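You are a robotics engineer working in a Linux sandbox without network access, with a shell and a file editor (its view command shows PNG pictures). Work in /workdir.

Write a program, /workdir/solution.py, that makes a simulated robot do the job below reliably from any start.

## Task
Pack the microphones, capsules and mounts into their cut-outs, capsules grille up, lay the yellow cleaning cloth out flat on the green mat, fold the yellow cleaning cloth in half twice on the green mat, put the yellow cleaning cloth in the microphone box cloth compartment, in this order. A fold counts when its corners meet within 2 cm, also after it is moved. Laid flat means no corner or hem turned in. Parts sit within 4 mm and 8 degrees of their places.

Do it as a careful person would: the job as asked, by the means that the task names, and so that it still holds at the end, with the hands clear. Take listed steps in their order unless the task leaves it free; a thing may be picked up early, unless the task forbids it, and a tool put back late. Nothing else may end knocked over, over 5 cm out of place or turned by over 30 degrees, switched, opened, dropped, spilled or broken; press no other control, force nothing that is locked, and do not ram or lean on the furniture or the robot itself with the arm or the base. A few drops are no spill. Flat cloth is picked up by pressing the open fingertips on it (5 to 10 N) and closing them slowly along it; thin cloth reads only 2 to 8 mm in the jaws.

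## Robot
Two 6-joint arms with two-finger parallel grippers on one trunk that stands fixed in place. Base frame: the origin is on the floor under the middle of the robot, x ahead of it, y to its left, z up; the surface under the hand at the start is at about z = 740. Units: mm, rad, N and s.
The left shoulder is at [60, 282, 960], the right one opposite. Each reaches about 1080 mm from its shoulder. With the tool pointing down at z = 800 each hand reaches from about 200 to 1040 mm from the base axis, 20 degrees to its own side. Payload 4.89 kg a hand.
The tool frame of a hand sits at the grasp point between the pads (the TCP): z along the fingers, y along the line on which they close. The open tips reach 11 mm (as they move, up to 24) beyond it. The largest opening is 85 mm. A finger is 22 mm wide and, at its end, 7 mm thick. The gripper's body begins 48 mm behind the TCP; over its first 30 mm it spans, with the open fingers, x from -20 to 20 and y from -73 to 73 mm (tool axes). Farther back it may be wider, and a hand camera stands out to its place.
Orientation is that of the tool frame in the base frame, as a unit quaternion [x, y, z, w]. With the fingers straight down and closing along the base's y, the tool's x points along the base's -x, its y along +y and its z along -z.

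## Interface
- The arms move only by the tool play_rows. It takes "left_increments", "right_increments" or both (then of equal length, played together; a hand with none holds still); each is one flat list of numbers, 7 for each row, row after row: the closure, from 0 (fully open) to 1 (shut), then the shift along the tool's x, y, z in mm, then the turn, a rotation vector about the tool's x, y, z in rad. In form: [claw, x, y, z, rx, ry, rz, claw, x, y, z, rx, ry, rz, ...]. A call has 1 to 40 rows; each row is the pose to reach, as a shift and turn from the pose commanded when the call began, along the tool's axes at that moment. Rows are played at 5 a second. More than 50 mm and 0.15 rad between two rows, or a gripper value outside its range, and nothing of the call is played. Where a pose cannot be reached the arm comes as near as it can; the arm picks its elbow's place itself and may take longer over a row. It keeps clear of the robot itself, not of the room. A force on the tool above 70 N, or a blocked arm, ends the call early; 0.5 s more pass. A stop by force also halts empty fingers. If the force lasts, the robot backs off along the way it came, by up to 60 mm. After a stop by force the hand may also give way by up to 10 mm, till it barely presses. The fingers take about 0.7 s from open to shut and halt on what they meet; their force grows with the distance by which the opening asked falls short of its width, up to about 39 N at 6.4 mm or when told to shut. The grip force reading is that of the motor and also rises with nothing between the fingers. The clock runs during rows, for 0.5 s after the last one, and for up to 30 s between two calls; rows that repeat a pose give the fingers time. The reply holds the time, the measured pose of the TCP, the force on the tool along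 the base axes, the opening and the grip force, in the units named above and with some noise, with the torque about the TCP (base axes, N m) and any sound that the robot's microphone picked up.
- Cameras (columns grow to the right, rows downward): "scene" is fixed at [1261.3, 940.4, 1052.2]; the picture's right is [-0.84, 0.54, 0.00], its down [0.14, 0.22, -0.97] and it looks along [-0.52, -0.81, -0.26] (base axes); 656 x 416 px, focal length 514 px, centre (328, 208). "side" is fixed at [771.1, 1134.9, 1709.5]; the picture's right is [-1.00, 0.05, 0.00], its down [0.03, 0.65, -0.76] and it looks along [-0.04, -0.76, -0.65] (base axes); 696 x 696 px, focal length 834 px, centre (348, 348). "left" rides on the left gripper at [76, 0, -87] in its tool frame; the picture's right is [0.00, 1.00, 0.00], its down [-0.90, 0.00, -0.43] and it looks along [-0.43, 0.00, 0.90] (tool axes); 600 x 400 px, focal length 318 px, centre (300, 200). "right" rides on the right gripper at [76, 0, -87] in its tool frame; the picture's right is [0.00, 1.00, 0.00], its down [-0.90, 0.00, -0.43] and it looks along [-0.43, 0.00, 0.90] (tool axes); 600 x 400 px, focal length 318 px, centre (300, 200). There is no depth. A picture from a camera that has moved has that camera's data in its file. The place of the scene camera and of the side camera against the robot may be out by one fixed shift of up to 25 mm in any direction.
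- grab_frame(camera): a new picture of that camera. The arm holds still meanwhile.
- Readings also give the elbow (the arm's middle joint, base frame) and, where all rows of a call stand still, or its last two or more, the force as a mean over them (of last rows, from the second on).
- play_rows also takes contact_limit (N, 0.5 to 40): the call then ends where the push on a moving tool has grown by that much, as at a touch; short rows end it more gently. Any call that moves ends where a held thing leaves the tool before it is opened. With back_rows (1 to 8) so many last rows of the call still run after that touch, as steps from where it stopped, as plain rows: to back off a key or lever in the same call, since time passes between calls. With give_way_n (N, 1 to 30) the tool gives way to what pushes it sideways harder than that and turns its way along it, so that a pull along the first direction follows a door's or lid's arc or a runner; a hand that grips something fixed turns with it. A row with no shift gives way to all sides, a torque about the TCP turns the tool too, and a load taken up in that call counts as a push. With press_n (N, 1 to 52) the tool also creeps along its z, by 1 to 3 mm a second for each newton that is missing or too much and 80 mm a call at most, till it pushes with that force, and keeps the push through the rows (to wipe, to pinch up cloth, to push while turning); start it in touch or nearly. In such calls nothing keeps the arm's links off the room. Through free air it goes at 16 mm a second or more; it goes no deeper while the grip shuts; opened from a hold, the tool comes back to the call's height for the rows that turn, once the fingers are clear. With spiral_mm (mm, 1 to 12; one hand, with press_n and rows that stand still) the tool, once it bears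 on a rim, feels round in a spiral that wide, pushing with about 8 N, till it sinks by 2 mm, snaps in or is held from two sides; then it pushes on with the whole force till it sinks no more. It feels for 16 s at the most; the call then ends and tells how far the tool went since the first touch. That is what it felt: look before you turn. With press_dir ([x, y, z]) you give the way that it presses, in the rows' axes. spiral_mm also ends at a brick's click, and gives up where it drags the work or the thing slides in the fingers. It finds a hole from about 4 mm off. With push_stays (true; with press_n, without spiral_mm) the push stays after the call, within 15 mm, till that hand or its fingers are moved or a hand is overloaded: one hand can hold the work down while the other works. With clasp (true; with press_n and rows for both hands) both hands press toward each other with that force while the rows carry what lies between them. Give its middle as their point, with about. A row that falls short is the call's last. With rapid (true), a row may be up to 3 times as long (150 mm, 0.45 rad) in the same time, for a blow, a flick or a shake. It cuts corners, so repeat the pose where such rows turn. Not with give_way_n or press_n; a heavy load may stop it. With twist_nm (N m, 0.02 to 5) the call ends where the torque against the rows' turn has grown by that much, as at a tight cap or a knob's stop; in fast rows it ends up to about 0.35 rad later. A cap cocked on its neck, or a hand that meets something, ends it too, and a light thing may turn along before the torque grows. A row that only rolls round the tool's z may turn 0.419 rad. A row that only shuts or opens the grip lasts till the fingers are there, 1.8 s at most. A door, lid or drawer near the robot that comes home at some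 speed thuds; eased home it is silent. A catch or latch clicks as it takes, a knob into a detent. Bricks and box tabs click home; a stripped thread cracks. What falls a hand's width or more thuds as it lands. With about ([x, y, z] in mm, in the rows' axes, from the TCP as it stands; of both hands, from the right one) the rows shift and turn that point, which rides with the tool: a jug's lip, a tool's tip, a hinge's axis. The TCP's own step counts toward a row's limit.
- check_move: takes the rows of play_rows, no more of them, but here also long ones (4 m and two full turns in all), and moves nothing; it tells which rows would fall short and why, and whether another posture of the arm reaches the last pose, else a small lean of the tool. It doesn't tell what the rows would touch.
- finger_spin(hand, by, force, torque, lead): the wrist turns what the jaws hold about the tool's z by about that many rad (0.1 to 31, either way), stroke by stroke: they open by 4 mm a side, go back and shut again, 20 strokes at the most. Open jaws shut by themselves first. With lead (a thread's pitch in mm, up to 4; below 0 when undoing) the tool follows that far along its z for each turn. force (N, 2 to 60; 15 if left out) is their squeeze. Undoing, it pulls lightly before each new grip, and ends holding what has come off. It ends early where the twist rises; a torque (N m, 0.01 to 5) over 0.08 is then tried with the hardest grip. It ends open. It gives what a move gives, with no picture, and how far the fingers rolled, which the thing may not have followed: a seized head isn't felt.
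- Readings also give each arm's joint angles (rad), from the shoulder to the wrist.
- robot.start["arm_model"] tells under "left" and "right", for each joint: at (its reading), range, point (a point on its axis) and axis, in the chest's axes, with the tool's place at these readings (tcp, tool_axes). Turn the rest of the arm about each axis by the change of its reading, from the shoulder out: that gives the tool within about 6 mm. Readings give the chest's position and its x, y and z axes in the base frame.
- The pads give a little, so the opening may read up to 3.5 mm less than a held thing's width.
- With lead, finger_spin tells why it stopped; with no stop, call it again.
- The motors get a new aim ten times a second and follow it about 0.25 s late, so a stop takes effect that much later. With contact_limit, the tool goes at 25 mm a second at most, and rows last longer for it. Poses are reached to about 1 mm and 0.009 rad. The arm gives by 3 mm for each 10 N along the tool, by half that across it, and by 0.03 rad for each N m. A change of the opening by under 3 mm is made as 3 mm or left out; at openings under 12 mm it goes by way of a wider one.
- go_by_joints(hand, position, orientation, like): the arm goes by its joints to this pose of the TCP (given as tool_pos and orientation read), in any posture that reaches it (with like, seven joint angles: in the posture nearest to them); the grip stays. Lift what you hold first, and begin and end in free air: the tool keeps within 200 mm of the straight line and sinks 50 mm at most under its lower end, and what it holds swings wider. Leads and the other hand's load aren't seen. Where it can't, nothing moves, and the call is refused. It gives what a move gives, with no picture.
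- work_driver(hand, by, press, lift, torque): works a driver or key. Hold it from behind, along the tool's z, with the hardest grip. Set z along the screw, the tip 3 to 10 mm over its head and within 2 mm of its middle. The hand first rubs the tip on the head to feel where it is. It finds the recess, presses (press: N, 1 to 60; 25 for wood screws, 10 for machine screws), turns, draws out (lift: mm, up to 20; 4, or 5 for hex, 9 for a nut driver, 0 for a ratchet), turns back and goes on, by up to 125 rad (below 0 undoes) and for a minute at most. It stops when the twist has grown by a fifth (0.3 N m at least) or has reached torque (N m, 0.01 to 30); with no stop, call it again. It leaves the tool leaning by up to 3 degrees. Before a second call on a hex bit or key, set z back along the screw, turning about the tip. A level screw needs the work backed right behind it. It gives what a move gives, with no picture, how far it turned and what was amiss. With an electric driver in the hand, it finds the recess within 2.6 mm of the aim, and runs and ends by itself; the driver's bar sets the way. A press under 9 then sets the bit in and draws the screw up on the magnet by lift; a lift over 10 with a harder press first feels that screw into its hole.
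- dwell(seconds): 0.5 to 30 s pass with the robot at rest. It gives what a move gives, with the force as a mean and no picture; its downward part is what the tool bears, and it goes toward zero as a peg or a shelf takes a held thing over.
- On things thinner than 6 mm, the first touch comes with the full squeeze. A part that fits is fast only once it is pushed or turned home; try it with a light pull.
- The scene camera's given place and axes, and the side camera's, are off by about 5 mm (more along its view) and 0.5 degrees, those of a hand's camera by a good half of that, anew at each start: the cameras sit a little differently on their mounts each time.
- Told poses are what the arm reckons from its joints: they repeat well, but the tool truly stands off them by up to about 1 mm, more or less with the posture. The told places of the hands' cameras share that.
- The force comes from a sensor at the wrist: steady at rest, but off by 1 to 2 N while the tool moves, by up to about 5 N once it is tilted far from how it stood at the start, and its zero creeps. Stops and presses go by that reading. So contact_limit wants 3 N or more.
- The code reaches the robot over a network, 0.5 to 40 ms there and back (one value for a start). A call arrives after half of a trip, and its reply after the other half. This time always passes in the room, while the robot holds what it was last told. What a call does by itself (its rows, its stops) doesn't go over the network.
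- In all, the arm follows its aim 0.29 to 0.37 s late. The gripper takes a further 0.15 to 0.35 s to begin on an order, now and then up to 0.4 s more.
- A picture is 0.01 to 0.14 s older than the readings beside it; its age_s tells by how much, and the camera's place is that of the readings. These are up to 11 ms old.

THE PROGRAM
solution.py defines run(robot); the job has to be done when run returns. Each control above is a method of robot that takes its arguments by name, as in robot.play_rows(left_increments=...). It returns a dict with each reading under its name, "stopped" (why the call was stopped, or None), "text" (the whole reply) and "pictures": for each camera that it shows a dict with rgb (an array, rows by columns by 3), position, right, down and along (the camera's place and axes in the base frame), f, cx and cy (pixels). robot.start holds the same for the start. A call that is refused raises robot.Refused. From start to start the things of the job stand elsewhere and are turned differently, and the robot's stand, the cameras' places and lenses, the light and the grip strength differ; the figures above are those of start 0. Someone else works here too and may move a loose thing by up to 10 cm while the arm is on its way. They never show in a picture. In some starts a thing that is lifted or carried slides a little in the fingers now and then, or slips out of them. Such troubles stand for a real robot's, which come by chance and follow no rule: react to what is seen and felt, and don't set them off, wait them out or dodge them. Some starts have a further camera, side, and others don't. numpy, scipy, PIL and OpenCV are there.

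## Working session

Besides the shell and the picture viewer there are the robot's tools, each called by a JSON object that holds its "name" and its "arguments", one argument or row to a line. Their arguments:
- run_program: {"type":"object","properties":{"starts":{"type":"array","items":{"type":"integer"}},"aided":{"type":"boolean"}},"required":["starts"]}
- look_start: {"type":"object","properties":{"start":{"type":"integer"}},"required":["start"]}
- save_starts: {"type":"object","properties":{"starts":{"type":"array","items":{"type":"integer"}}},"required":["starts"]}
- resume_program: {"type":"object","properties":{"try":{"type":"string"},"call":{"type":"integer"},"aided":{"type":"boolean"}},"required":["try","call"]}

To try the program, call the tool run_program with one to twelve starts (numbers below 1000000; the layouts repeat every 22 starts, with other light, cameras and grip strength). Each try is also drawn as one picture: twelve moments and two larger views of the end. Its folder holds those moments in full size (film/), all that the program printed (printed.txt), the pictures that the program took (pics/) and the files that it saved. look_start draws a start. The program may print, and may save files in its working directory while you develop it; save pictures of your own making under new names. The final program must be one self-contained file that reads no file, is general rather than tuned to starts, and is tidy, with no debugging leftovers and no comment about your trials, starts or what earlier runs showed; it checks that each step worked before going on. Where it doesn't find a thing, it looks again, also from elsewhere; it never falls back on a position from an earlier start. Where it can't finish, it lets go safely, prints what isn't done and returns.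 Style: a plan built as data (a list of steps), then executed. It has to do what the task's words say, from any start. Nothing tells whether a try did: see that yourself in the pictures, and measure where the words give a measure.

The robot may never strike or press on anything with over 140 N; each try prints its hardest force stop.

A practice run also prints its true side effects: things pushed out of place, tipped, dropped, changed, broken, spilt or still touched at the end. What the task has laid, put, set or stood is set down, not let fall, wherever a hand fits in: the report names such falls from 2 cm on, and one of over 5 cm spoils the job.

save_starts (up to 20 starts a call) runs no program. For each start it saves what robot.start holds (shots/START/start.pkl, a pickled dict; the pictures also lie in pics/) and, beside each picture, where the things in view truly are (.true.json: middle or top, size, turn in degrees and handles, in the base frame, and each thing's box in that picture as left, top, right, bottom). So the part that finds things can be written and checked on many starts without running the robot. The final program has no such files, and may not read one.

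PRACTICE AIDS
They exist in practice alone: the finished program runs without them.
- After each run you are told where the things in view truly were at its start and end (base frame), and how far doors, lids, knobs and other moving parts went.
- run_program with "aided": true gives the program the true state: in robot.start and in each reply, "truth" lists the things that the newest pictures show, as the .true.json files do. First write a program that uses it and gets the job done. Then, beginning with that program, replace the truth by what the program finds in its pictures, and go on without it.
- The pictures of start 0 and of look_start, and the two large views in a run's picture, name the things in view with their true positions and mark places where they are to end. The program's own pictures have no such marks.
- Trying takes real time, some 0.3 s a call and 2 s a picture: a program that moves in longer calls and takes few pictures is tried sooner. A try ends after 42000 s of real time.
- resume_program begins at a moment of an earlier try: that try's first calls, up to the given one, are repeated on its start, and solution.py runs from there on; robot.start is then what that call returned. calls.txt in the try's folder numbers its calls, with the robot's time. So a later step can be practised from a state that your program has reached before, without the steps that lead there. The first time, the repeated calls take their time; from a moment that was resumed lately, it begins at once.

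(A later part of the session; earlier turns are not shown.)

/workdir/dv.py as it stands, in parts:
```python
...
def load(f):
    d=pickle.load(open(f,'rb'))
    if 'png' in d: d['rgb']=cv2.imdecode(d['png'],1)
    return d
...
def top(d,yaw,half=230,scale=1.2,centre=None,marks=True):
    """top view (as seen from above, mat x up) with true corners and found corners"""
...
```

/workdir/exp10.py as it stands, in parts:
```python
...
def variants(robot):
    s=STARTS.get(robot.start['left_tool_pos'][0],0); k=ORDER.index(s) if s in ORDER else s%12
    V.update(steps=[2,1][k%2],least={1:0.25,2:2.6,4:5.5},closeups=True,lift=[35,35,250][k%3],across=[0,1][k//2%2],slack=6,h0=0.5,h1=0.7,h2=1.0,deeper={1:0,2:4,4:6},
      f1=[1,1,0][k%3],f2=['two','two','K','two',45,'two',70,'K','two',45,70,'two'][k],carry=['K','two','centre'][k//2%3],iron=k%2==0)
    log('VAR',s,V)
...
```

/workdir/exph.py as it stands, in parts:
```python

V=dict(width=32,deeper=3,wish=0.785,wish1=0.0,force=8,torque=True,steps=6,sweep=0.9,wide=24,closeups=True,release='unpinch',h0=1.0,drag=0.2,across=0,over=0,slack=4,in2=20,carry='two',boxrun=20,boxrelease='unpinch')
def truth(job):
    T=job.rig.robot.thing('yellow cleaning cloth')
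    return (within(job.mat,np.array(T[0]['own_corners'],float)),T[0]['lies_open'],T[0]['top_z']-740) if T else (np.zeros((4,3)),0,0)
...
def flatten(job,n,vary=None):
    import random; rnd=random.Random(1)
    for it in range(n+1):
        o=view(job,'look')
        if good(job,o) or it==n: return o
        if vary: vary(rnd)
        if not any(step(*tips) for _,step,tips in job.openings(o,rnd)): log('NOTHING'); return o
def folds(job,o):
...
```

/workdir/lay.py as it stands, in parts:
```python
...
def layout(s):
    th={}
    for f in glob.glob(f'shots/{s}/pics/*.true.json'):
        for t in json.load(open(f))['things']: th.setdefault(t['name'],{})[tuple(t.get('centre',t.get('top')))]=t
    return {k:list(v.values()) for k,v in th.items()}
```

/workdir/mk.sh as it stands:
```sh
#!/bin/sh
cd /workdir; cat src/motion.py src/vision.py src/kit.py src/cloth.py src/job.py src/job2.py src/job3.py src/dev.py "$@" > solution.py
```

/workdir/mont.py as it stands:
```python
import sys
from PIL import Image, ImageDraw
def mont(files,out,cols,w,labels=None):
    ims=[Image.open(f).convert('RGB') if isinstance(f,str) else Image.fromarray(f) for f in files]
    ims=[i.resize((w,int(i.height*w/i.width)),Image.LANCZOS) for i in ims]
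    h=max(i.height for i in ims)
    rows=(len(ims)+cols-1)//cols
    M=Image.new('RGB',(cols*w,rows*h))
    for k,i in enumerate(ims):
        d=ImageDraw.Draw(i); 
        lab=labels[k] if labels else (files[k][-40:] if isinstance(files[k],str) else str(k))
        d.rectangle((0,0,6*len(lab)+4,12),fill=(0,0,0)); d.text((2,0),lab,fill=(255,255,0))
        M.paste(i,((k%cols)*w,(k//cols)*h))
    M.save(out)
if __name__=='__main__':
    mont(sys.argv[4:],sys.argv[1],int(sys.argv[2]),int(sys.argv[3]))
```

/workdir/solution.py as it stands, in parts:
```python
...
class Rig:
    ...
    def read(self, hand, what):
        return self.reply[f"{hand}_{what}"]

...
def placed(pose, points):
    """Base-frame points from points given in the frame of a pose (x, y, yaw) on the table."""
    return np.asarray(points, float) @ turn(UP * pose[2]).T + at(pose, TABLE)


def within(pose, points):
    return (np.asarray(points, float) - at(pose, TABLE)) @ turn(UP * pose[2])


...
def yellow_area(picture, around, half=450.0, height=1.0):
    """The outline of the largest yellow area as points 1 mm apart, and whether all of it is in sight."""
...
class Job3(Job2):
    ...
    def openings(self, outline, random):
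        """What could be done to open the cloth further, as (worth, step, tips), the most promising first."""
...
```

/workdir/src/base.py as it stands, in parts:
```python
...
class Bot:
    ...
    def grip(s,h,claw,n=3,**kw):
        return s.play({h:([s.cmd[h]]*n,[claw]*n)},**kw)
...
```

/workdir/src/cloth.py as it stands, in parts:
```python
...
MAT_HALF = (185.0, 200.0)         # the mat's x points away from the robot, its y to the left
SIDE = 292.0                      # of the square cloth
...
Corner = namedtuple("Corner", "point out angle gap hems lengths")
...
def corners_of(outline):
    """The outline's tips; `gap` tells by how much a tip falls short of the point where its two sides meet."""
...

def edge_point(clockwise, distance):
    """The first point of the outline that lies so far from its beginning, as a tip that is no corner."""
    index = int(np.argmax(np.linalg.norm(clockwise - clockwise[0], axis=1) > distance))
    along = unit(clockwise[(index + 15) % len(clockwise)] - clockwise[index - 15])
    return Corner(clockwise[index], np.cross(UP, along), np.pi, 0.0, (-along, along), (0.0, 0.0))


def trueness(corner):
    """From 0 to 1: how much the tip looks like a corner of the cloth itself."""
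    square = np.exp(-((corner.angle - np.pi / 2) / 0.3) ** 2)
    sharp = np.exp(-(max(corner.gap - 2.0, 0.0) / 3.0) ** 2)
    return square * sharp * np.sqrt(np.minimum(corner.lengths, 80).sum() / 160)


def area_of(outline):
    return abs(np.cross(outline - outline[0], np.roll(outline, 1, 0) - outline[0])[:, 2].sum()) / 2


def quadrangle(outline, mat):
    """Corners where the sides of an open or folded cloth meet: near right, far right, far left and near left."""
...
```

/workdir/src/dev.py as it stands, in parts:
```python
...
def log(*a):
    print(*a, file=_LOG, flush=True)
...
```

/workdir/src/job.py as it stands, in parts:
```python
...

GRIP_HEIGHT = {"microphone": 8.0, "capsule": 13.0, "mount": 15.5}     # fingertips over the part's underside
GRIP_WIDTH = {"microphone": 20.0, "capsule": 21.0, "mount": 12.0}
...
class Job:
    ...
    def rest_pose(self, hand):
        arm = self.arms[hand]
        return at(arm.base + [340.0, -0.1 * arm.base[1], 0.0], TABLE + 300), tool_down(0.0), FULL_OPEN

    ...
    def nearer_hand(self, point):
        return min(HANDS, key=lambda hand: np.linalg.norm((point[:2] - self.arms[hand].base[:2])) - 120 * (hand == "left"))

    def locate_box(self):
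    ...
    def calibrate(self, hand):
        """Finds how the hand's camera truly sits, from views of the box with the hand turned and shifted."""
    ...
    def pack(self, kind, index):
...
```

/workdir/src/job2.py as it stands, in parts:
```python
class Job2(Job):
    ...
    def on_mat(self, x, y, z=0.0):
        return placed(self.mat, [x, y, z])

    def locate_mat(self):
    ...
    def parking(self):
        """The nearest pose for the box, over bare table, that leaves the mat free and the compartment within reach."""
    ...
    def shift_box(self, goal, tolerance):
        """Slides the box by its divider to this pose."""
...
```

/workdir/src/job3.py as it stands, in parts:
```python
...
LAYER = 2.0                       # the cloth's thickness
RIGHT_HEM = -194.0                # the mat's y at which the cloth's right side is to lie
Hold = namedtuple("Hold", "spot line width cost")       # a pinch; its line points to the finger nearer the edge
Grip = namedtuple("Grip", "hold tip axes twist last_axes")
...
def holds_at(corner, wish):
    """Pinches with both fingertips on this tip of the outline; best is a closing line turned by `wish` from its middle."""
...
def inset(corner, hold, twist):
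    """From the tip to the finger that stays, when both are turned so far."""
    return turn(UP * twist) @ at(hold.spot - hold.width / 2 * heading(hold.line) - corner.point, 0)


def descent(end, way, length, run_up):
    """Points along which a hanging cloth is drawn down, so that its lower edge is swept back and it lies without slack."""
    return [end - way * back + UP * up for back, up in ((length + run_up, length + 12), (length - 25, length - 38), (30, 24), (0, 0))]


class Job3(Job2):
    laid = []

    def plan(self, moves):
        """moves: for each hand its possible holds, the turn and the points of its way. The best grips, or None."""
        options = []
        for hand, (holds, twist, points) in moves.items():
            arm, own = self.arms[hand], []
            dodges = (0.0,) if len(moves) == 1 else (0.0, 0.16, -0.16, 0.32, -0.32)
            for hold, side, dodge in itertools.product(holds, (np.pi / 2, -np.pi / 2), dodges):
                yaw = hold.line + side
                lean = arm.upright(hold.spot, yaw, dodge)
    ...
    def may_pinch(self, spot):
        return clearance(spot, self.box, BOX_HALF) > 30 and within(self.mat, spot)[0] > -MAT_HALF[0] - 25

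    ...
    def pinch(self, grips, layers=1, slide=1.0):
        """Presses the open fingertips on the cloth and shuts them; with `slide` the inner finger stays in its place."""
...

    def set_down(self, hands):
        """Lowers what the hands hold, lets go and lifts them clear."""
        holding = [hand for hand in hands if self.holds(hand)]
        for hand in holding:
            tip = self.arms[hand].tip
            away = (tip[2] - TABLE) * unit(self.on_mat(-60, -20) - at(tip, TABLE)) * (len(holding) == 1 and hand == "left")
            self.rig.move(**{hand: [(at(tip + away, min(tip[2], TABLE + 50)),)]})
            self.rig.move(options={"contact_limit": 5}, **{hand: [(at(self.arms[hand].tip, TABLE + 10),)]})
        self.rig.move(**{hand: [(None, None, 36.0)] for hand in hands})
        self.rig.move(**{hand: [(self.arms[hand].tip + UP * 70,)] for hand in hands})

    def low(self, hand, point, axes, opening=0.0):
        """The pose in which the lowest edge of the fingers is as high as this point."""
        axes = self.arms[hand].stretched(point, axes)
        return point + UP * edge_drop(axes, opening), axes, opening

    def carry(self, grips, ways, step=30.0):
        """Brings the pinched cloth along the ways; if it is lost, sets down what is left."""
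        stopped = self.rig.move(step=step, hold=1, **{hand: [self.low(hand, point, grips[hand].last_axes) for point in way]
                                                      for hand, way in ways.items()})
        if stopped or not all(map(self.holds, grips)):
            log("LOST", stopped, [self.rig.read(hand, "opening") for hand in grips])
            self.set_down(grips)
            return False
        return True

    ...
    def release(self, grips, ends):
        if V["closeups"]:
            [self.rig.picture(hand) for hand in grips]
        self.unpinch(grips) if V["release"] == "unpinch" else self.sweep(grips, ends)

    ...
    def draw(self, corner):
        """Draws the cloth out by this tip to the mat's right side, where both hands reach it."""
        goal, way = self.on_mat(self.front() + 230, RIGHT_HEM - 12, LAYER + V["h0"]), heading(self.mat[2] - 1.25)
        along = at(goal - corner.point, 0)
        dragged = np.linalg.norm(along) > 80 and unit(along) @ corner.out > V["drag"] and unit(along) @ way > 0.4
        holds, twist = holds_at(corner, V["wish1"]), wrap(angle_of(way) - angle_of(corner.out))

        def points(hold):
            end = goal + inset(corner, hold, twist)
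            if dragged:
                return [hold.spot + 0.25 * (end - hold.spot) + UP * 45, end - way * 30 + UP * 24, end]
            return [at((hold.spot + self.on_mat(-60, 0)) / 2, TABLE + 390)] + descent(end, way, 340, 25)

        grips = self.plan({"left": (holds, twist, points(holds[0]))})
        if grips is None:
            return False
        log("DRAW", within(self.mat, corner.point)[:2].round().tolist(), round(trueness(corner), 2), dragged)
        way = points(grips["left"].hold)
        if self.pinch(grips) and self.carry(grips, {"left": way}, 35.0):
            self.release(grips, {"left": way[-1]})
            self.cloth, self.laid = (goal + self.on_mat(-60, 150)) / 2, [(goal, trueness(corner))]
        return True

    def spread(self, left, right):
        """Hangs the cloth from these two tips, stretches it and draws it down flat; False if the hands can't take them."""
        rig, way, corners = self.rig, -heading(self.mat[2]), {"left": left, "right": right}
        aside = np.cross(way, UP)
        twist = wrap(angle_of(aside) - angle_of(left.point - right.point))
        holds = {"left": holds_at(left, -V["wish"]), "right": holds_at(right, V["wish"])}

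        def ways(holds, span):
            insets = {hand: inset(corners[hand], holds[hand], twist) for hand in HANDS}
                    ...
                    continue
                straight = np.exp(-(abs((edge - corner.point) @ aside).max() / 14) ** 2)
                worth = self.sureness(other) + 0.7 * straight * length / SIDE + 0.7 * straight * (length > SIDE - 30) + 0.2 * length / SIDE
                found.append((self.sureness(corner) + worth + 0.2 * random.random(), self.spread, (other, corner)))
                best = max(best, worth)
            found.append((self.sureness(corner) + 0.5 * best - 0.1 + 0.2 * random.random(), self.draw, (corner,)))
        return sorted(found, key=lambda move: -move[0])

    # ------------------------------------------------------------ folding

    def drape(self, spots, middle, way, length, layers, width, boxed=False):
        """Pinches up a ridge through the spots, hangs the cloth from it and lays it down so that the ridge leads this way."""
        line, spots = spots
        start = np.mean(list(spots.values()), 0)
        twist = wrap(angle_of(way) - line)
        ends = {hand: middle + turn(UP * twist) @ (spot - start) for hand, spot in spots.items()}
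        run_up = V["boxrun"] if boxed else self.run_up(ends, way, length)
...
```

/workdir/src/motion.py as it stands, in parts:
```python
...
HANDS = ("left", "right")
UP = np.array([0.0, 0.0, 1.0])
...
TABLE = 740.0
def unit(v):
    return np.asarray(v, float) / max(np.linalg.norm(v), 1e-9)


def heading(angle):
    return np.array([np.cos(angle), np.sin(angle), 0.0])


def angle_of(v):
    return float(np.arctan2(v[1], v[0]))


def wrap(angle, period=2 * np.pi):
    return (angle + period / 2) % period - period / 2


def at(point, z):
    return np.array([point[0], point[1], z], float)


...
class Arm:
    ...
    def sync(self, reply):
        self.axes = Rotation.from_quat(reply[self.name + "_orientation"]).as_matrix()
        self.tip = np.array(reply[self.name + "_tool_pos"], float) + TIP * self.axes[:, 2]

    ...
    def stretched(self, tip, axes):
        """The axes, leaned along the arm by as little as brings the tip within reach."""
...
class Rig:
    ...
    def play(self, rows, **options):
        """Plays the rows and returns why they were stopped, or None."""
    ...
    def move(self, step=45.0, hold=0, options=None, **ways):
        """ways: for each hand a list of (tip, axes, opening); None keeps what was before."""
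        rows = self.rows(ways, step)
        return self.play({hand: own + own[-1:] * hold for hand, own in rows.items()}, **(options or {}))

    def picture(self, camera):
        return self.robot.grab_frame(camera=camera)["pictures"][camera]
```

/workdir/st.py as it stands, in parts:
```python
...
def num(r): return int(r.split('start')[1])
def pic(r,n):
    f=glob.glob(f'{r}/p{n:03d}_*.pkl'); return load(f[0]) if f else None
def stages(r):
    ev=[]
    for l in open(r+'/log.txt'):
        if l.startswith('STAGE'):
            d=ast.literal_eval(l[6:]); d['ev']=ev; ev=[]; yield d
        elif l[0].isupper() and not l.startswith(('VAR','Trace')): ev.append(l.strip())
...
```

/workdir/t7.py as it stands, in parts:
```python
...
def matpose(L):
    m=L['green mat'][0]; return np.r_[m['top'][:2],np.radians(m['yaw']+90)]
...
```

View /workdir/v/a.jpg

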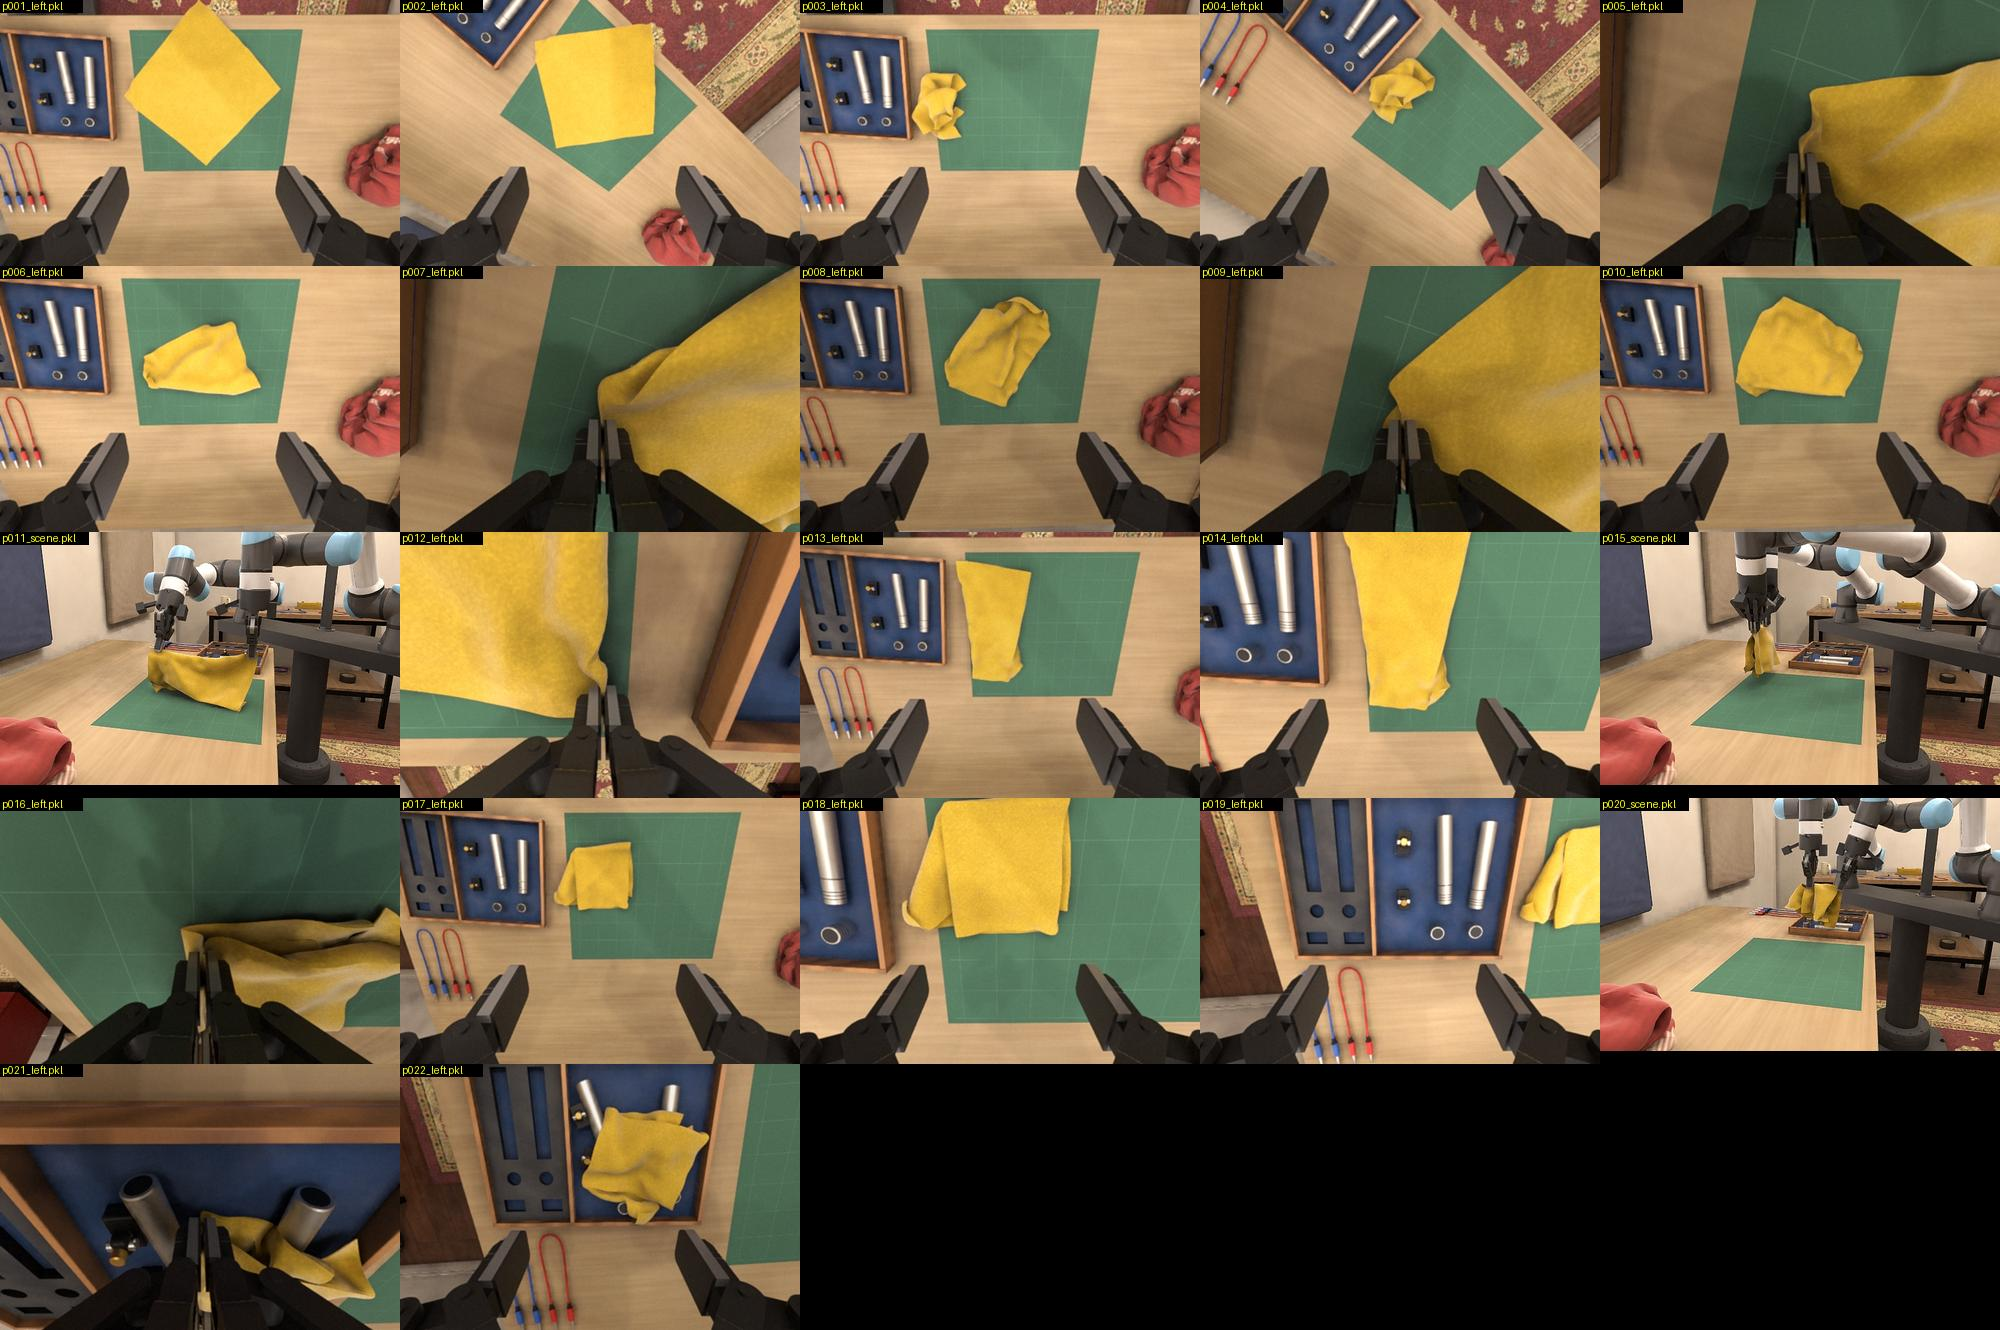

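```bash
cd /workdir; cat t13.py; cat dv.py; sed -n '/^SPREAD/,/^STAGE/p' runs/017_start0/log.txt | cut -c1-220 | head -30
```

```text
# policy on the stage pictures of a run: draw the chosen move
from st import *
import types
G={}; exec(compile(open('solution.py').read().replace('open("log.txt", "w")','open("/tmp/l.txt","w")'),'s','exec'),G)
ims=[];labs=[]
for r in runs(sys.argv[1]):
    s=num(r); L=layout(s%22); m=matpose(L); st=pickle.load(open(f'shots/{s%22}/start.pkl','rb'))
    j=G['Job3'](types.SimpleNamespace(start=st)); j.mat=m; j.box=np.r_[placed(m,[0,-430,0])[:2],m[2]]
    chosen=[]
    def pinch(g,*a): chosen.append(g); return False
    j.pinch=pinch
    for k,d in enumerate(stages(r)):
        if k>int(sys.argv[2]): break
        p=pic(r,d['pic']); c=placed(m,[-10,30 if k else 200,0]); im=top(p,m[2],300,1.5,c); o,_=yellow_area(p,c)
        ch=Chart(p,np.r_[c[:2],m[2]],300,1,1.5); n=len(im); px=lambda q: tuple(int(round(v)) for v in (n-1-ch.cell(np.array(q,float)))[::-1])
        w=-1
        for w,f,t in j.openings(o,np.random.default_rng(k)):
            if f(*t):
                for h,g in chosen[-1].items():
                    l=heading(g.hold.line)*g.hold.width/2; cv2.line(im,px(g.hold.spot-l),px(g.hold.spot+l),(0,0,0) if h=='left' else (200,0,200),4)
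                break
        else: w=-1
        ims.append(im); labs.append(f'{s}/{k} {w:.1f}')
mont(ims,'v/a.jpg',8,245,labs)
import glob,pickle,os,sys
for f in ('motion','vision','kit','cloth'): exec(open(f'/workdir/src/{f}.py').read())
from mont import mont
np.set_printoptions(precision=1, suppress=True, linewidth=200)
def load(f):
    d=pickle.load(open(f,'rb'))
    if 'png' in d: d['rgb']=cv2.imdecode(d['png'],1)
    return d
def tr(d,name): return [x for x in (d.get('truth') or []) if x['name']==name]
def top(d,yaw,half=230,scale=1.2,centre=None,marks=True):
    """top view (as seen from above, mat x up) with true corners and found corners"""
    c=tr(d,'yellow cleaning cloth')
    o,whole=yellow_area(d,on_level(d,[300,130],740.))
    if centre is None: centre=(o.min(0)+o.max(0))/2 if o is not None else on_level(d,[300,130],740.)
    ch=Chart(d,np.r_[centre[:2],yaw],half,1,scale)
    im=np.ascontiguousarray(np.clip(ch.rgb,0,255).astype(np.uint8).transpose(1,0,2)[::-1,::-1])
    n=len(im); px=lambda p: tuple(int(round(v)) for v in (n-1-ch.cell(np.array(p,float)))[::-1])
    if marks and o is not None:
        for k in corners_of(o):
            cv2.line(im,px(k.point+k.out*5),px(k.point+k.out*16),(255,255,255),1); cv2.putText(im,f'{trueness(k)*10:.0f}',px(k.point+k.out*24),0,0.4,(255,255,255),1)
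    if marks and c:
        for k,p in enumerate(c[0]['own_corners']):
            q=px(p); cv2.circle(im,q,2,(255,0,0),-1); cv2.putText(im,f'{k}:{p[2]-740:.0f}',(q[0]+4,q[1]+4),0,0.35,(0,0,255),1)
    return im
SPREAD [([-248.0, -38.0], 0.04, 0), ([-32.0, -233.0], 0.0, 45)]
  #5 t=90.7 n=19 l [672.2, 400.6, 766.2] F[0.2, 0.2, 0.0] o32.0 g0.0 r [670.3, 163.5, 765.3] F[-0.1, 0.0, 0.4] o32.5 g0.0
  #6 t=92.3 n=5 l [671.7, 400.2, 764.4] F[-0.6, -1.3, 8.9] o32.0 g1.1 r [670.4, 164.0, 763.4] F[-1.5, -0.9, 9.4] o32.8 g0.6
TORQUE {'left': (8.9, 0.094), 'right': (9.4, -0.079)}
  #7 t=94.7 n=9 l [681.9, 391.3, 765.4] F[-2.1, 2.0, 7.5] o0.8 g39.0 r [670.7, 179.1, 764.4] F[0.2, -2.5, 7.0] o1.5 g39.0
  #8 t=95.9 n=3 l [682.9, 390.4, 774.1] F[0.0, 0.7, -0.7] o0.8 g38.6 r [669.6, 179.6, 771.5] F[-0.1, -0.4, -0.3] o1.5 g38.6
PINCH 0 1 {'left': (0.8, 38.6, 0), 'right': (1.5, 38.6, 0)}
  #9 t=97.2 n=3 l [682.5, 390.4, 863.7] F[-1.0, -0.2, -0.3] o0.8 g38.5 r [670.4, 180.0, 861.8] F[0.3, 0.1, -0.2] o1.5 g39.0
  #10 t=99.5 n=12 l [852.4, 293.9, 1041.4] F[-1.0, -0.3, -0.1] o0.0 g30.9 r [738.5, 151.1, 1041.0] F[-0.1, -0.5, -0.6] o1.5 g38.8 stopped in row 9 (left hand): the held thing left the tool; the commanded pose is now the 
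LOST stopped in row 9 (left hand): the held thing left the tool; the commanded pose is now the measured one [0.0, 1.5]
  #11 t=101.4 n=6 r [738.2, 151.0, 813.9] F[-0.2, 0.0, 0.2] o1.5 g38.8
  #12 t=103.6 n=1 r [738.3, 150.5, 774.8] F[0.7, 0.1, 2.3] o1.5 g38.8
  #13 t=105.0 n=1 l [852.3, 294.1, 1041.3] F[-0.3, -0.3, 0.0] o36.0 g0.0 r [738.4, 150.5, 773.6] F[0.2, 0.0, 0.7] o35.5 g0.1
  #14 t=106.0 n=2 l [852.3, 293.9, 1110.5] F[-0.1, 0.0, -0.2] o36.0 g0.0 r [738.5, 151.1, 843.2] F[0.3, -0.5, -0.2] o35.5 g0.1
  #15 t=110.2 n=18 l [782.9, 298.3, 1185.7] F[0.5, 0.2, -1.0] o85.2 g0.1 r [400.2, -377.6, 1064.1] F[0.2, 0.6, 0.0] o85.2 g0.1
  #16 pic p003 left [[806, 128, 741], [723, 241, 741], [764, 187, 744], [726, 143, 762]] 0.2 786.0
  #17 t=112.8 n=9 l [700.2, 155.8, 1210.3] F[-0.7, 0.3, -0.6] o85.2 g0.1
  #18 pic p004 left [[806, 128, 741], [723, 241, 741], [764, 187, 744], [726, 143, 762]] 0.2 786.0
STAGE {'name': 'look', 'pic': 4, 't': 112.8, 'true': [[79.0, -134.0, 1.0], [-59.0, -113.0, 1.0], [8.0, -122.0, 4.0], [12.0, -180.0, 22.0]], 'open': 0.2, 'top': 46.0, 'area': 0.2, 'quad': [[-83.0, -213.0], [51.0, -260.0],
```

```bash
cd /workdir; cat > t14.py <<'E'
# list the openings for the stages of one run dir
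from st import *
import types,random
G={}; exec(compile(open('solution.py').read().replace('open("log.txt", "w")','open("/tmp/l.txt","w")'),'s','exec'),G)
r=sys.argv[1]; s=num(r); m=matpose(layout(s%22)); st=pickle.load(open(f'shots/{s%22}/start.pkl','rb'))
j=G['Job3'](types.SimpleNamespace(start=st)); j.mat=m; j.box=np.r_[507,20,np.radians(-49)]
j.pinch=lambda g,*a: False
ims=[]
for k,d in enumerate(stages(r)):
    if str(k) not in sys.argv[2:]: continue
    p=pic(r,d['pic']); c=placed(m,[-10,-30,0]); o,_=yellow_area(p,c); ims.append(top(p,m[2],230,0.9,c))
    print(k,[(round(w,1),f.__name__[0],[within(m,x.point)[:2].round().astype(int).tolist() for x in t],f(*t)) for w,f,t in j.openings(o,random.Random(1))[:7]])
mont(ims,'v/a.jpg',4,480,['']*len(ims))
E
python t14.py runs/017_start0 1 2 3 4
```

```text
1 [(0.4, 's', [[81, -139], [-84, -127]], False), (0.4, 's', [[-84, -127], [21, -258]], True), (0.3, 'd', [[12, -120]], True), (0.2, 'd', [[-84, -127]], True), (0.2, 'd', [[81, -139]], True), (0.1, 'd', [[21, -258]], True), (0.0, 'd', [[-80, -216]], True)]
2 [(1.4, 's', [[73, -160], [68, 136]], False), (1.4, 's', [[68, 136], [-94, 51]], False), (1.0, 'd', [[68, 136]], True), (1.0, 's', [[77, -67], [68, 136]], False), (0.8, 'd', [[-94, 51]], True), (0.7, 's', [[-94, 51], [-14, -168]], True), (0.4, 's', [[-83, -31], [73, -160]], True)]
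3 [(0.9, 's', [[129, -19], [-59, 96]], False), (0.7, 's', [[68, -164], [129, -19]], False), (0.7, 's', [[112, -8], [-59, 96]], False), (0.5, 's', [[81, 15], [-59, 96]], False), (0.4, 's', [[129, -19], [-111, 85]], False), (0.4, 'd', [[129, -19]], True), (0.4, 's', [[-21, -152], [129, -19]], False)]
4 [(0.9, 's', [[77, -107], [98, 92]], False), (0.7, 's', [[-64, 107], [-149, -64]], False), (0.6, 's', [[99, -152], [98, 92]], False), (0.6, 's', [[98, 92], [-149, -64]], False), (0.6, 'd', [[98, 92]], True), (0.6, 's', [[57, -199], [98, 92]], False), (0.5, 's', [[-52, 111], [-149, -64]], False)]
```

View /workdir/v/a.jpg

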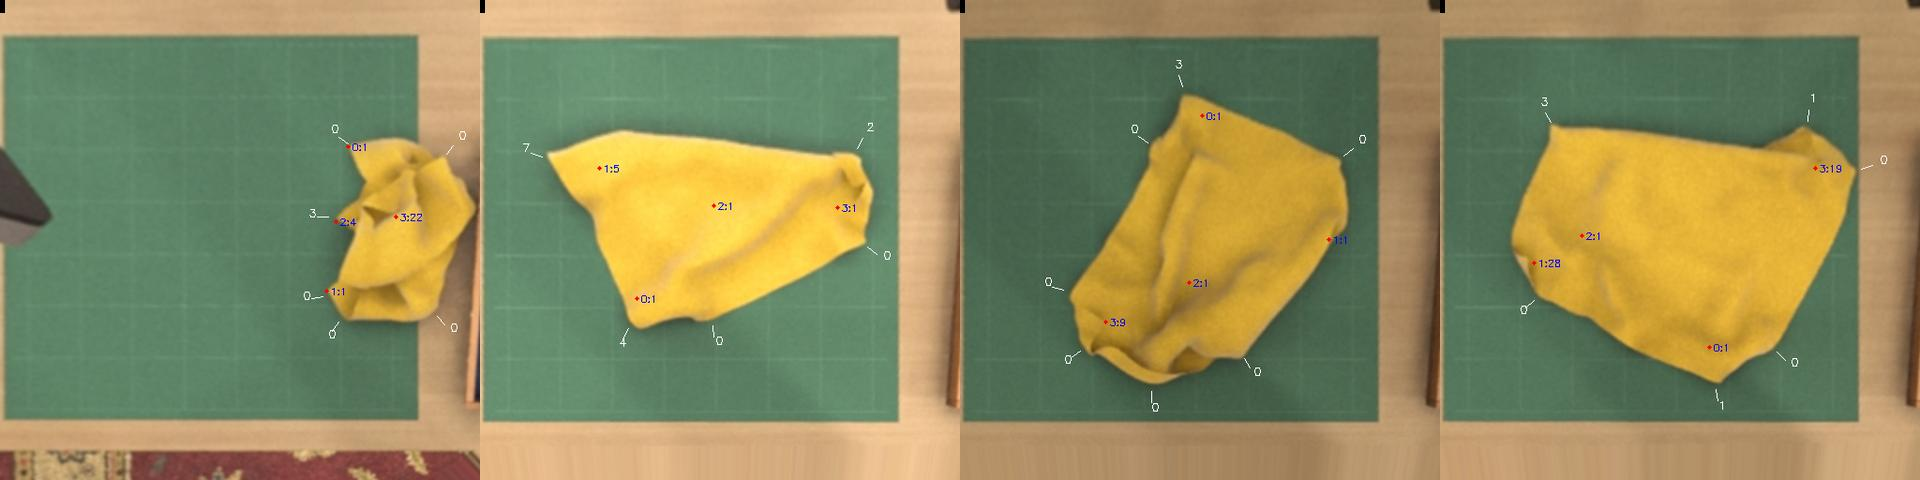

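```bash
cd /workdir
python - <<'E'
s=open('src/job3.py').read()
def rep(a,b):
    global s
    assert s.count(a)==1,a
    s=s.replace(a,b)
rep("within(self.mat, spot)[0] > -MAT_HALF[0] - 25","within(self.mat, spot)[0] > FRONT_EDGE + 33")
rep("Hold = namedtuple","FRONT_EDGE = -220.0               # the mat's x at which the table ends\nHold = namedtuple")
rep("    laid = []\n","    laid = []\n    trail = None\n")
i,j=s.index("    def set_down("),s.index("    def low(")
s=s[:i]+'''    def set_down(self, hands):
        """Lets go and lifts the hands clear; a cloth that hangs from one of them is first drawn down on the mat."""
        holder = next((hand for hand in hands if self.holds(hand) and self.arms[hand].tip[2] > TABLE + 60), None)
        if self.arms["left"].tip[2] < TABLE + 200 and min(within(self.mat, self.arms[hand].tip)[0] for hand in hands) < -120:
            holder = next((hand for hand in hands if self.holds(hand)), None)
        free = [hand for hand in hands if hand != holder]
        if free:
            self.rig.move(**{hand: [(None, None, 36.0)] for hand in free})
            self.rig.move(**{hand: [(self.arms[hand].tip + UP * 70,)] + [self.rest_pose(hand)] * bool(holder) for hand in free})
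        if holder:
            arm, end = self.arms[holder], self.on_mat(self.front() + 60, RIGHT_HEM + 45, LAYER + 4)
            self.rig.move(step=35, **{holder: [(at(arm.tip, TABLE + 380),)] + [
                self.low(holder, point, arm.axes) for point in descent(end, -heading(self.mat[2]), 280, 20)]})
            self.rig.move(**{holder: [(None, None, 36.0)]})
            self.rig.move(**{holder: [(arm.tip + UP * 70,)]})
            self.cloth, self.laid, self.trail = self.on_mat(0, -120), [], heading(self.mat[2])

    def shake(self, hands):
        rows = {hand: [(self.arms[hand].tip + UP * rise + heading(self.mat[2]) * ahead, self.arms[hand].axes, 0.0)
                       for rise, ahead in [(50, 0), (50, 0), (-40, 0), (-40, 0)] * 2 + [(0, -45), (0, -45), (0, 45), (0, 45)] * 2 + [(0, 0)] * 3]
                for hand in hands}
        rows = {hand: [(tip, self.arms[hand].stretched(tip, axes), 0.0) for tip, axes, _ in own] for hand, own in rows.items()}
        return self.rig.play(rows, rapid=True)

'''+s[j:]
i,j=s.index("    def spread("),s.index("    # ------------------------------------------------------------ folding")
s=s[:i]+'''    def spread(self, left, right, sense):
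        """Hangs the cloth from these two tips, stretches it and draws it down flat; False if the hands can't take them.

        With sense -1 it is drawn toward the robot, with +1 away from it, over the table's edge, which combs it out.
        """
        rig, way, corners = self.rig, sense * heading(self.mat[2]), {"left": left, "right": right}
        aside = heading(self.mat[2] + np.pi / 2)
        twist = wrap(angle_of(aside) - angle_of(left.point - right.point))
        holds = {"left": holds_at(left, sense * V["wish"]), "right": holds_at(right, -sense * V["wish"])}
        front = self.front()

        def ways(holds, span):
            insets = {hand: inset(corners[hand], holds[hand], twist) for hand in HANDS}
            back = {hand: np.clip(-way @ insets[hand], 10, 45) for hand in HANDS}
            y = RIGHT_HEM + np.clip(aside @ insets["right"], 25, 45)
            ends = {hand: self.on_mat(front + SIDE / 2 + sense * (SIDE / 2 - back[hand]), y + span * (hand == "left"), LAYER + V["h0"])
                    for hand in HANDS}
            length = SIDE - np.mean(list(back.values()))
            if sense > 0 and front < -150:
                edge = front + length - FRONT_EDGE
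                course = [(edge + 40, 150), (edge - 25, 40), (30, 24), (0, 0)]
                return {hand: [end - way * back + UP * up for back, up in [(edge - 120, length + 65), (edge + 40, length + 65)] + course]
                        for hand, end in ends.items()}
            run_up = self.run_up(ends, way, length)
            return {hand: [end - way * 200 + UP * (length + 65)] + descent(end, way, length, run_up) for hand, end in ends.items()}

        span = np.clip(np.linalg.norm(left.point - right.point) - 90, 120, SIDE - 105)
        points = ways({hand: own[0] for hand, own in holds.items()}, span)
        grips = self.plan({hand: (holds[hand], twist, points[hand]) for hand in HANDS})
        if grips is None:
            return False
        log("SPREAD", sense, [(within(self.mat, c.point)[:2].round().tolist(), round(trueness(c), 2), round(np.degrees(wrap(grips[h].hold.line - angle_of(c.out))))) for h, c in corners.items()])
        holds = {hand: grip.hold for hand, grip in grips.items()}
        if not self.pinch(grips):
            return True
        if rig.move(step=35, **{hand: [(self.arms[hand].tip + UP * 90,)] for hand in HANDS}) and self.set_down(HANDS) is None:
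            return True
        if not self.carry(grips, {hand: points[:1] for hand, points in ways(holds, span).items()}, 35.0):
            return True
        taut = rig.move(step=4, options={"contact_limit": 3}, left=[(ways(holds, SIDE - 45)["left"][0],)])
        for hand in HANDS:
            self.arms[hand].sync(rig.reply)
        span = aside @ (self.arms["left"].tip - self.arms["right"].tip) - V["slack"]
        log("WIDTH", round(span), bool(taut), [rig.read(hand, "opening") for hand in HANDS])
        points = ways(holds, span)
        if V["closeups"]:
            rig.picture("scene")
        if V["shake"]:
            log("SHAKE", self.shake(HANDS))
            rig.picture("scene")
        if self.carry(grips, {hand: own[1:] for hand, own in points.items()}):
            self.release(grips, {hand: own[-1] for hand, own in points.items()})
            self.laid = [(points[hand][-1] - inset(corners[hand], holds[hand], twist), self.sureness(corners[hand])) for hand in HANDS]
            self.cloth, self.trail = self.on_mat(front + SIDE / 2, RIGHT_HEM + SIDE / 2), -way
        return True

    def sureness(self, corner, outline=None):
        """From 0 to 1: how sure it is that this tip is a corner: by its looks, now or when it was taken, or as the one that hung lowest."""
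        signs = [trueness(corner)] + [0.7 * was for point, was in self.laid if np.linalg.norm((point - corner.point)[:2]) < 30]
        if outline is not None and self.trail is not None and corner.angle < 2.6:
            signs.append(0.45 * np.exp(-(((outline - corner.point) @ self.trail).max() / 50) ** 2))
        return max(signs)

    def openings(self, outline, random):
        """What could be done to open the cloth further, as (worth, step, tips), the most promising first."""
        corners, found = corners_of(outline), []
        if area_of(outline) > 0.85 * SIDE ** 2:
            square = quadrangle(outline, self.mat)
            near_right, far_right, far_left, near_left = (corner._replace(point=corner.point - max(corner.gap - 5, 0) * corner.out) for corner in square)
            held_far = self.trail is not None and self.trail @ heading(self.mat[2]) < -0.9
            comb = max(near_right.gap, near_left.gap) > 9 and not held_far
            for worth, tips in ((9.0, (near_right, far_right, -1)), (8.0 + 2 * comb, (far_left, far_right, 1))):
                if abs(np.linalg.norm(tips[0].point - tips[1].point) - SIDE) < 60:
                    found.append((worth, self.spread, tips))
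        for corner in corners:
            sure = self.sureness(corner, outline)
            found.append((sure - 0.3 + 0.2 * random.random(), self.draw, (corner,)))
            ahead = np.roll(outline, -np.linalg.norm(outline - corner.point, axis=1).argmin(), 0)
            for sense, path in ((-1, ahead[::-1]), (1, ahead)):
                for other in corners * (sense < 0) + [edge_point(path, 200.0, sense)]:
                    chord = other.point - corner.point
                    edge = path[:np.linalg.norm(path - other.point, axis=1).argmin() + 1]
                    length, inward = np.linalg.norm(chord), sense * np.cross(UP, unit(chord))
                    if not 130 < length < SIDE + 20 or np.mean((outline - corner.point) @ inward > 0) < 0.6:
                        continue
                    straight = np.exp(-(abs((edge - corner.point) @ inward).max() / 14) ** 2)
                    again = sum(np.linalg.norm((point - tip.point)[:2]) < 50 for point, _ in self.laid for tip in (corner, other)) > 1
                    worth = (sure + self.sureness(other, outline) + 0.3 * length / SIDE - 1.5 * again + 0.2 * random.random()
                             + 0.4 * straight * (length / SIDE + (length > SIDE - 30)))
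                    first, second = (corner, other)[::sense]
                    found += [(worth, self.spread, (first, second, -1)), (worth, self.spread, (second, first, 1))]
        return sorted(found, key=lambda move: -move[0])

'''+s[j:]
rep("self.cloth, self.laid = (goal + self.on_mat(-60, 150)) / 2, [(goal, trueness(corner))]","self.cloth, self.laid, self.trail = (goal + self.on_mat(-60, 150)) / 2, [(goal, trueness(corner))], -way")
rep('''        if V["closeups"]:
            [self.rig.picture(hand) for hand in grips]
''','')
open('src/job3.py','w').write(s)
s=open('src/cloth.py').read()
i,j=s.index("def edge_point("),s.index("def trueness(")
s=s[:i]+'''def edge_point(path, distance, sense):
    """The first point of the outline, walked in this sense, that lies so far from its beginning, as a tip that is no corner."""
    index = int(np.argmax(np.linalg.norm(path - path[0], axis=1) > distance))
    along = sense * unit(path[(index + 15) % len(path)] - path[index - 15])
    return Corner(path[index], np.cross(along, UP), np.pi, 0.0, (along, -along), (0.0, 0.0))


'''+s[j:]
open('src/cloth.py','w').write(s)
s=open('exph.py').read().replace("slack=4,","slack=4,shake=False,")
open('exph.py','w').write(s)
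s=open('t14.py').read().replace("for x in t]","for x in t[:2]],t[2:]")
open('t14.py','w').write(s)
E
cat > exp14.py <<'E'
STARTS={532.7:0,620.8:1,571.5:2,705.3:3,514.4:4,532.4:5,729.7:6,623.9:7,548.2:8,607.4:9,575.7:10,631.0:11,632.1:12,564.6:13,614.0:14,542.8:15,628.9:16,604.0:17,590.1:18,580.9:19,672.7:20,629.4:21}
ORDER=[0,1,2,3,7,9,11,14,15,17,19,20]
def main(robot):
    s=STARTS.get(robot.start['left_tool_pos'][0],0); k=ORDER.index(s) if s in ORDER else s%12
    V.update(wish=[0,0.785][k%2],shake=k//2%2==1,width=[32,40,36][k//4],carry=['two','one'][k%3==1],torque=False); log('VAR',V)
    job=Job3(robot); job.locate_box(); job.calibrate(job.nearer_hand(job.box)); home=job.box.copy()
    for kind in ('microphone','mount','capsule'):
        for i in (1,0): job.pack(kind,i)
    if 'left' not in job.errors: job.calibrate('left')
    job.locate_mat(); job.shift_box(job.parking(),15)
    o=flatten(job,8)
    if area_of(o)<0.94*292**2: return print('not flat')
    ok=folds(job,o); c=truth(job)[0]; print(ok,np.linalg.norm(c[:,None]-c,axis=2).max().round())
    job.shift_box(home,4)
E
./mk.sh exph.py exp14.py; python t14.py runs/017_start0 1 2 3 4; sed -i 's/        w=-1/        w=-1; j.trail=None/' t13.py; python t13.py 013 3
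```

```text
1 [(0.5, 's', [[12, -120], [-80, -216]], (-1,), False), (0.5, 's', [[-80, -216], [12, -120]], (1,), False), (0.4, 's', [[81, -139], [-64, -115]], (-1,), False), (0.4, 's', [[-64, -115], [81, -139]], (1,), True), (0.4, 's', [[-84, -127], [21, -258]], (-1,), True), (0.4, 's', [[21, -258], [-84, -127]], (1,), False), (0.4, 's', [[21, -258], [81, -139]], (-1,), False)]
2 [(1.4, 's', [[73, -160], [68, 136]], (-1,), False), (1.4, 's', [[68, 136], [73, -160]], (1,), True), (1.3, 's', [[68, 136], [-94, 51]], (-1,), False), (1.3, 's', [[-94, 51], [68, 136]], (1,), False), (1.0, 's', [[68, 136], [-84, 2]], (-1,), False), (1.0, 's', [[-84, 2], [68, 136]], (1,), False), (1.0, 's', [[77, -67], [68, 136]], (-1,), False)]
3 [(0.7, 's', [[129, -19], [-59, 96]], (-1,), False), (0.7, 's', [[-59, 96], [129, -19]], (1,), False), (0.6, 's', [[68, -164], [129, -19]], (-1,), False), (0.6, 's', [[129, -19], [68, -164]], (1,), True), (0.6, 's', [[129, -19], [-43, 84]], (-1,), False), (0.6, 's', [[-43, 84], [129, -19]], (1,), False), (0.5, 's', [[-22, -151], [129, -19]], (-1,), False)]
4 [(0.8, 's', [[98, 92], [-149, -64]], (-1,), False), (0.8, 's', [[-149, -64], [98, 92]], (1,), False), (0.7, 's', [[99, -152], [98, 92]], (-1,), False), (0.7, 's', [[98, 92], [99, -152]], (1,), True), (0.7, 's', [[57, -199], [98, 92]], (-1,), False), (0.7, 's', [[98, 92], [57, -199]], (1,), True), (0.7, 's', [[78, -108], [98, 92]], (-1,), False)]
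```

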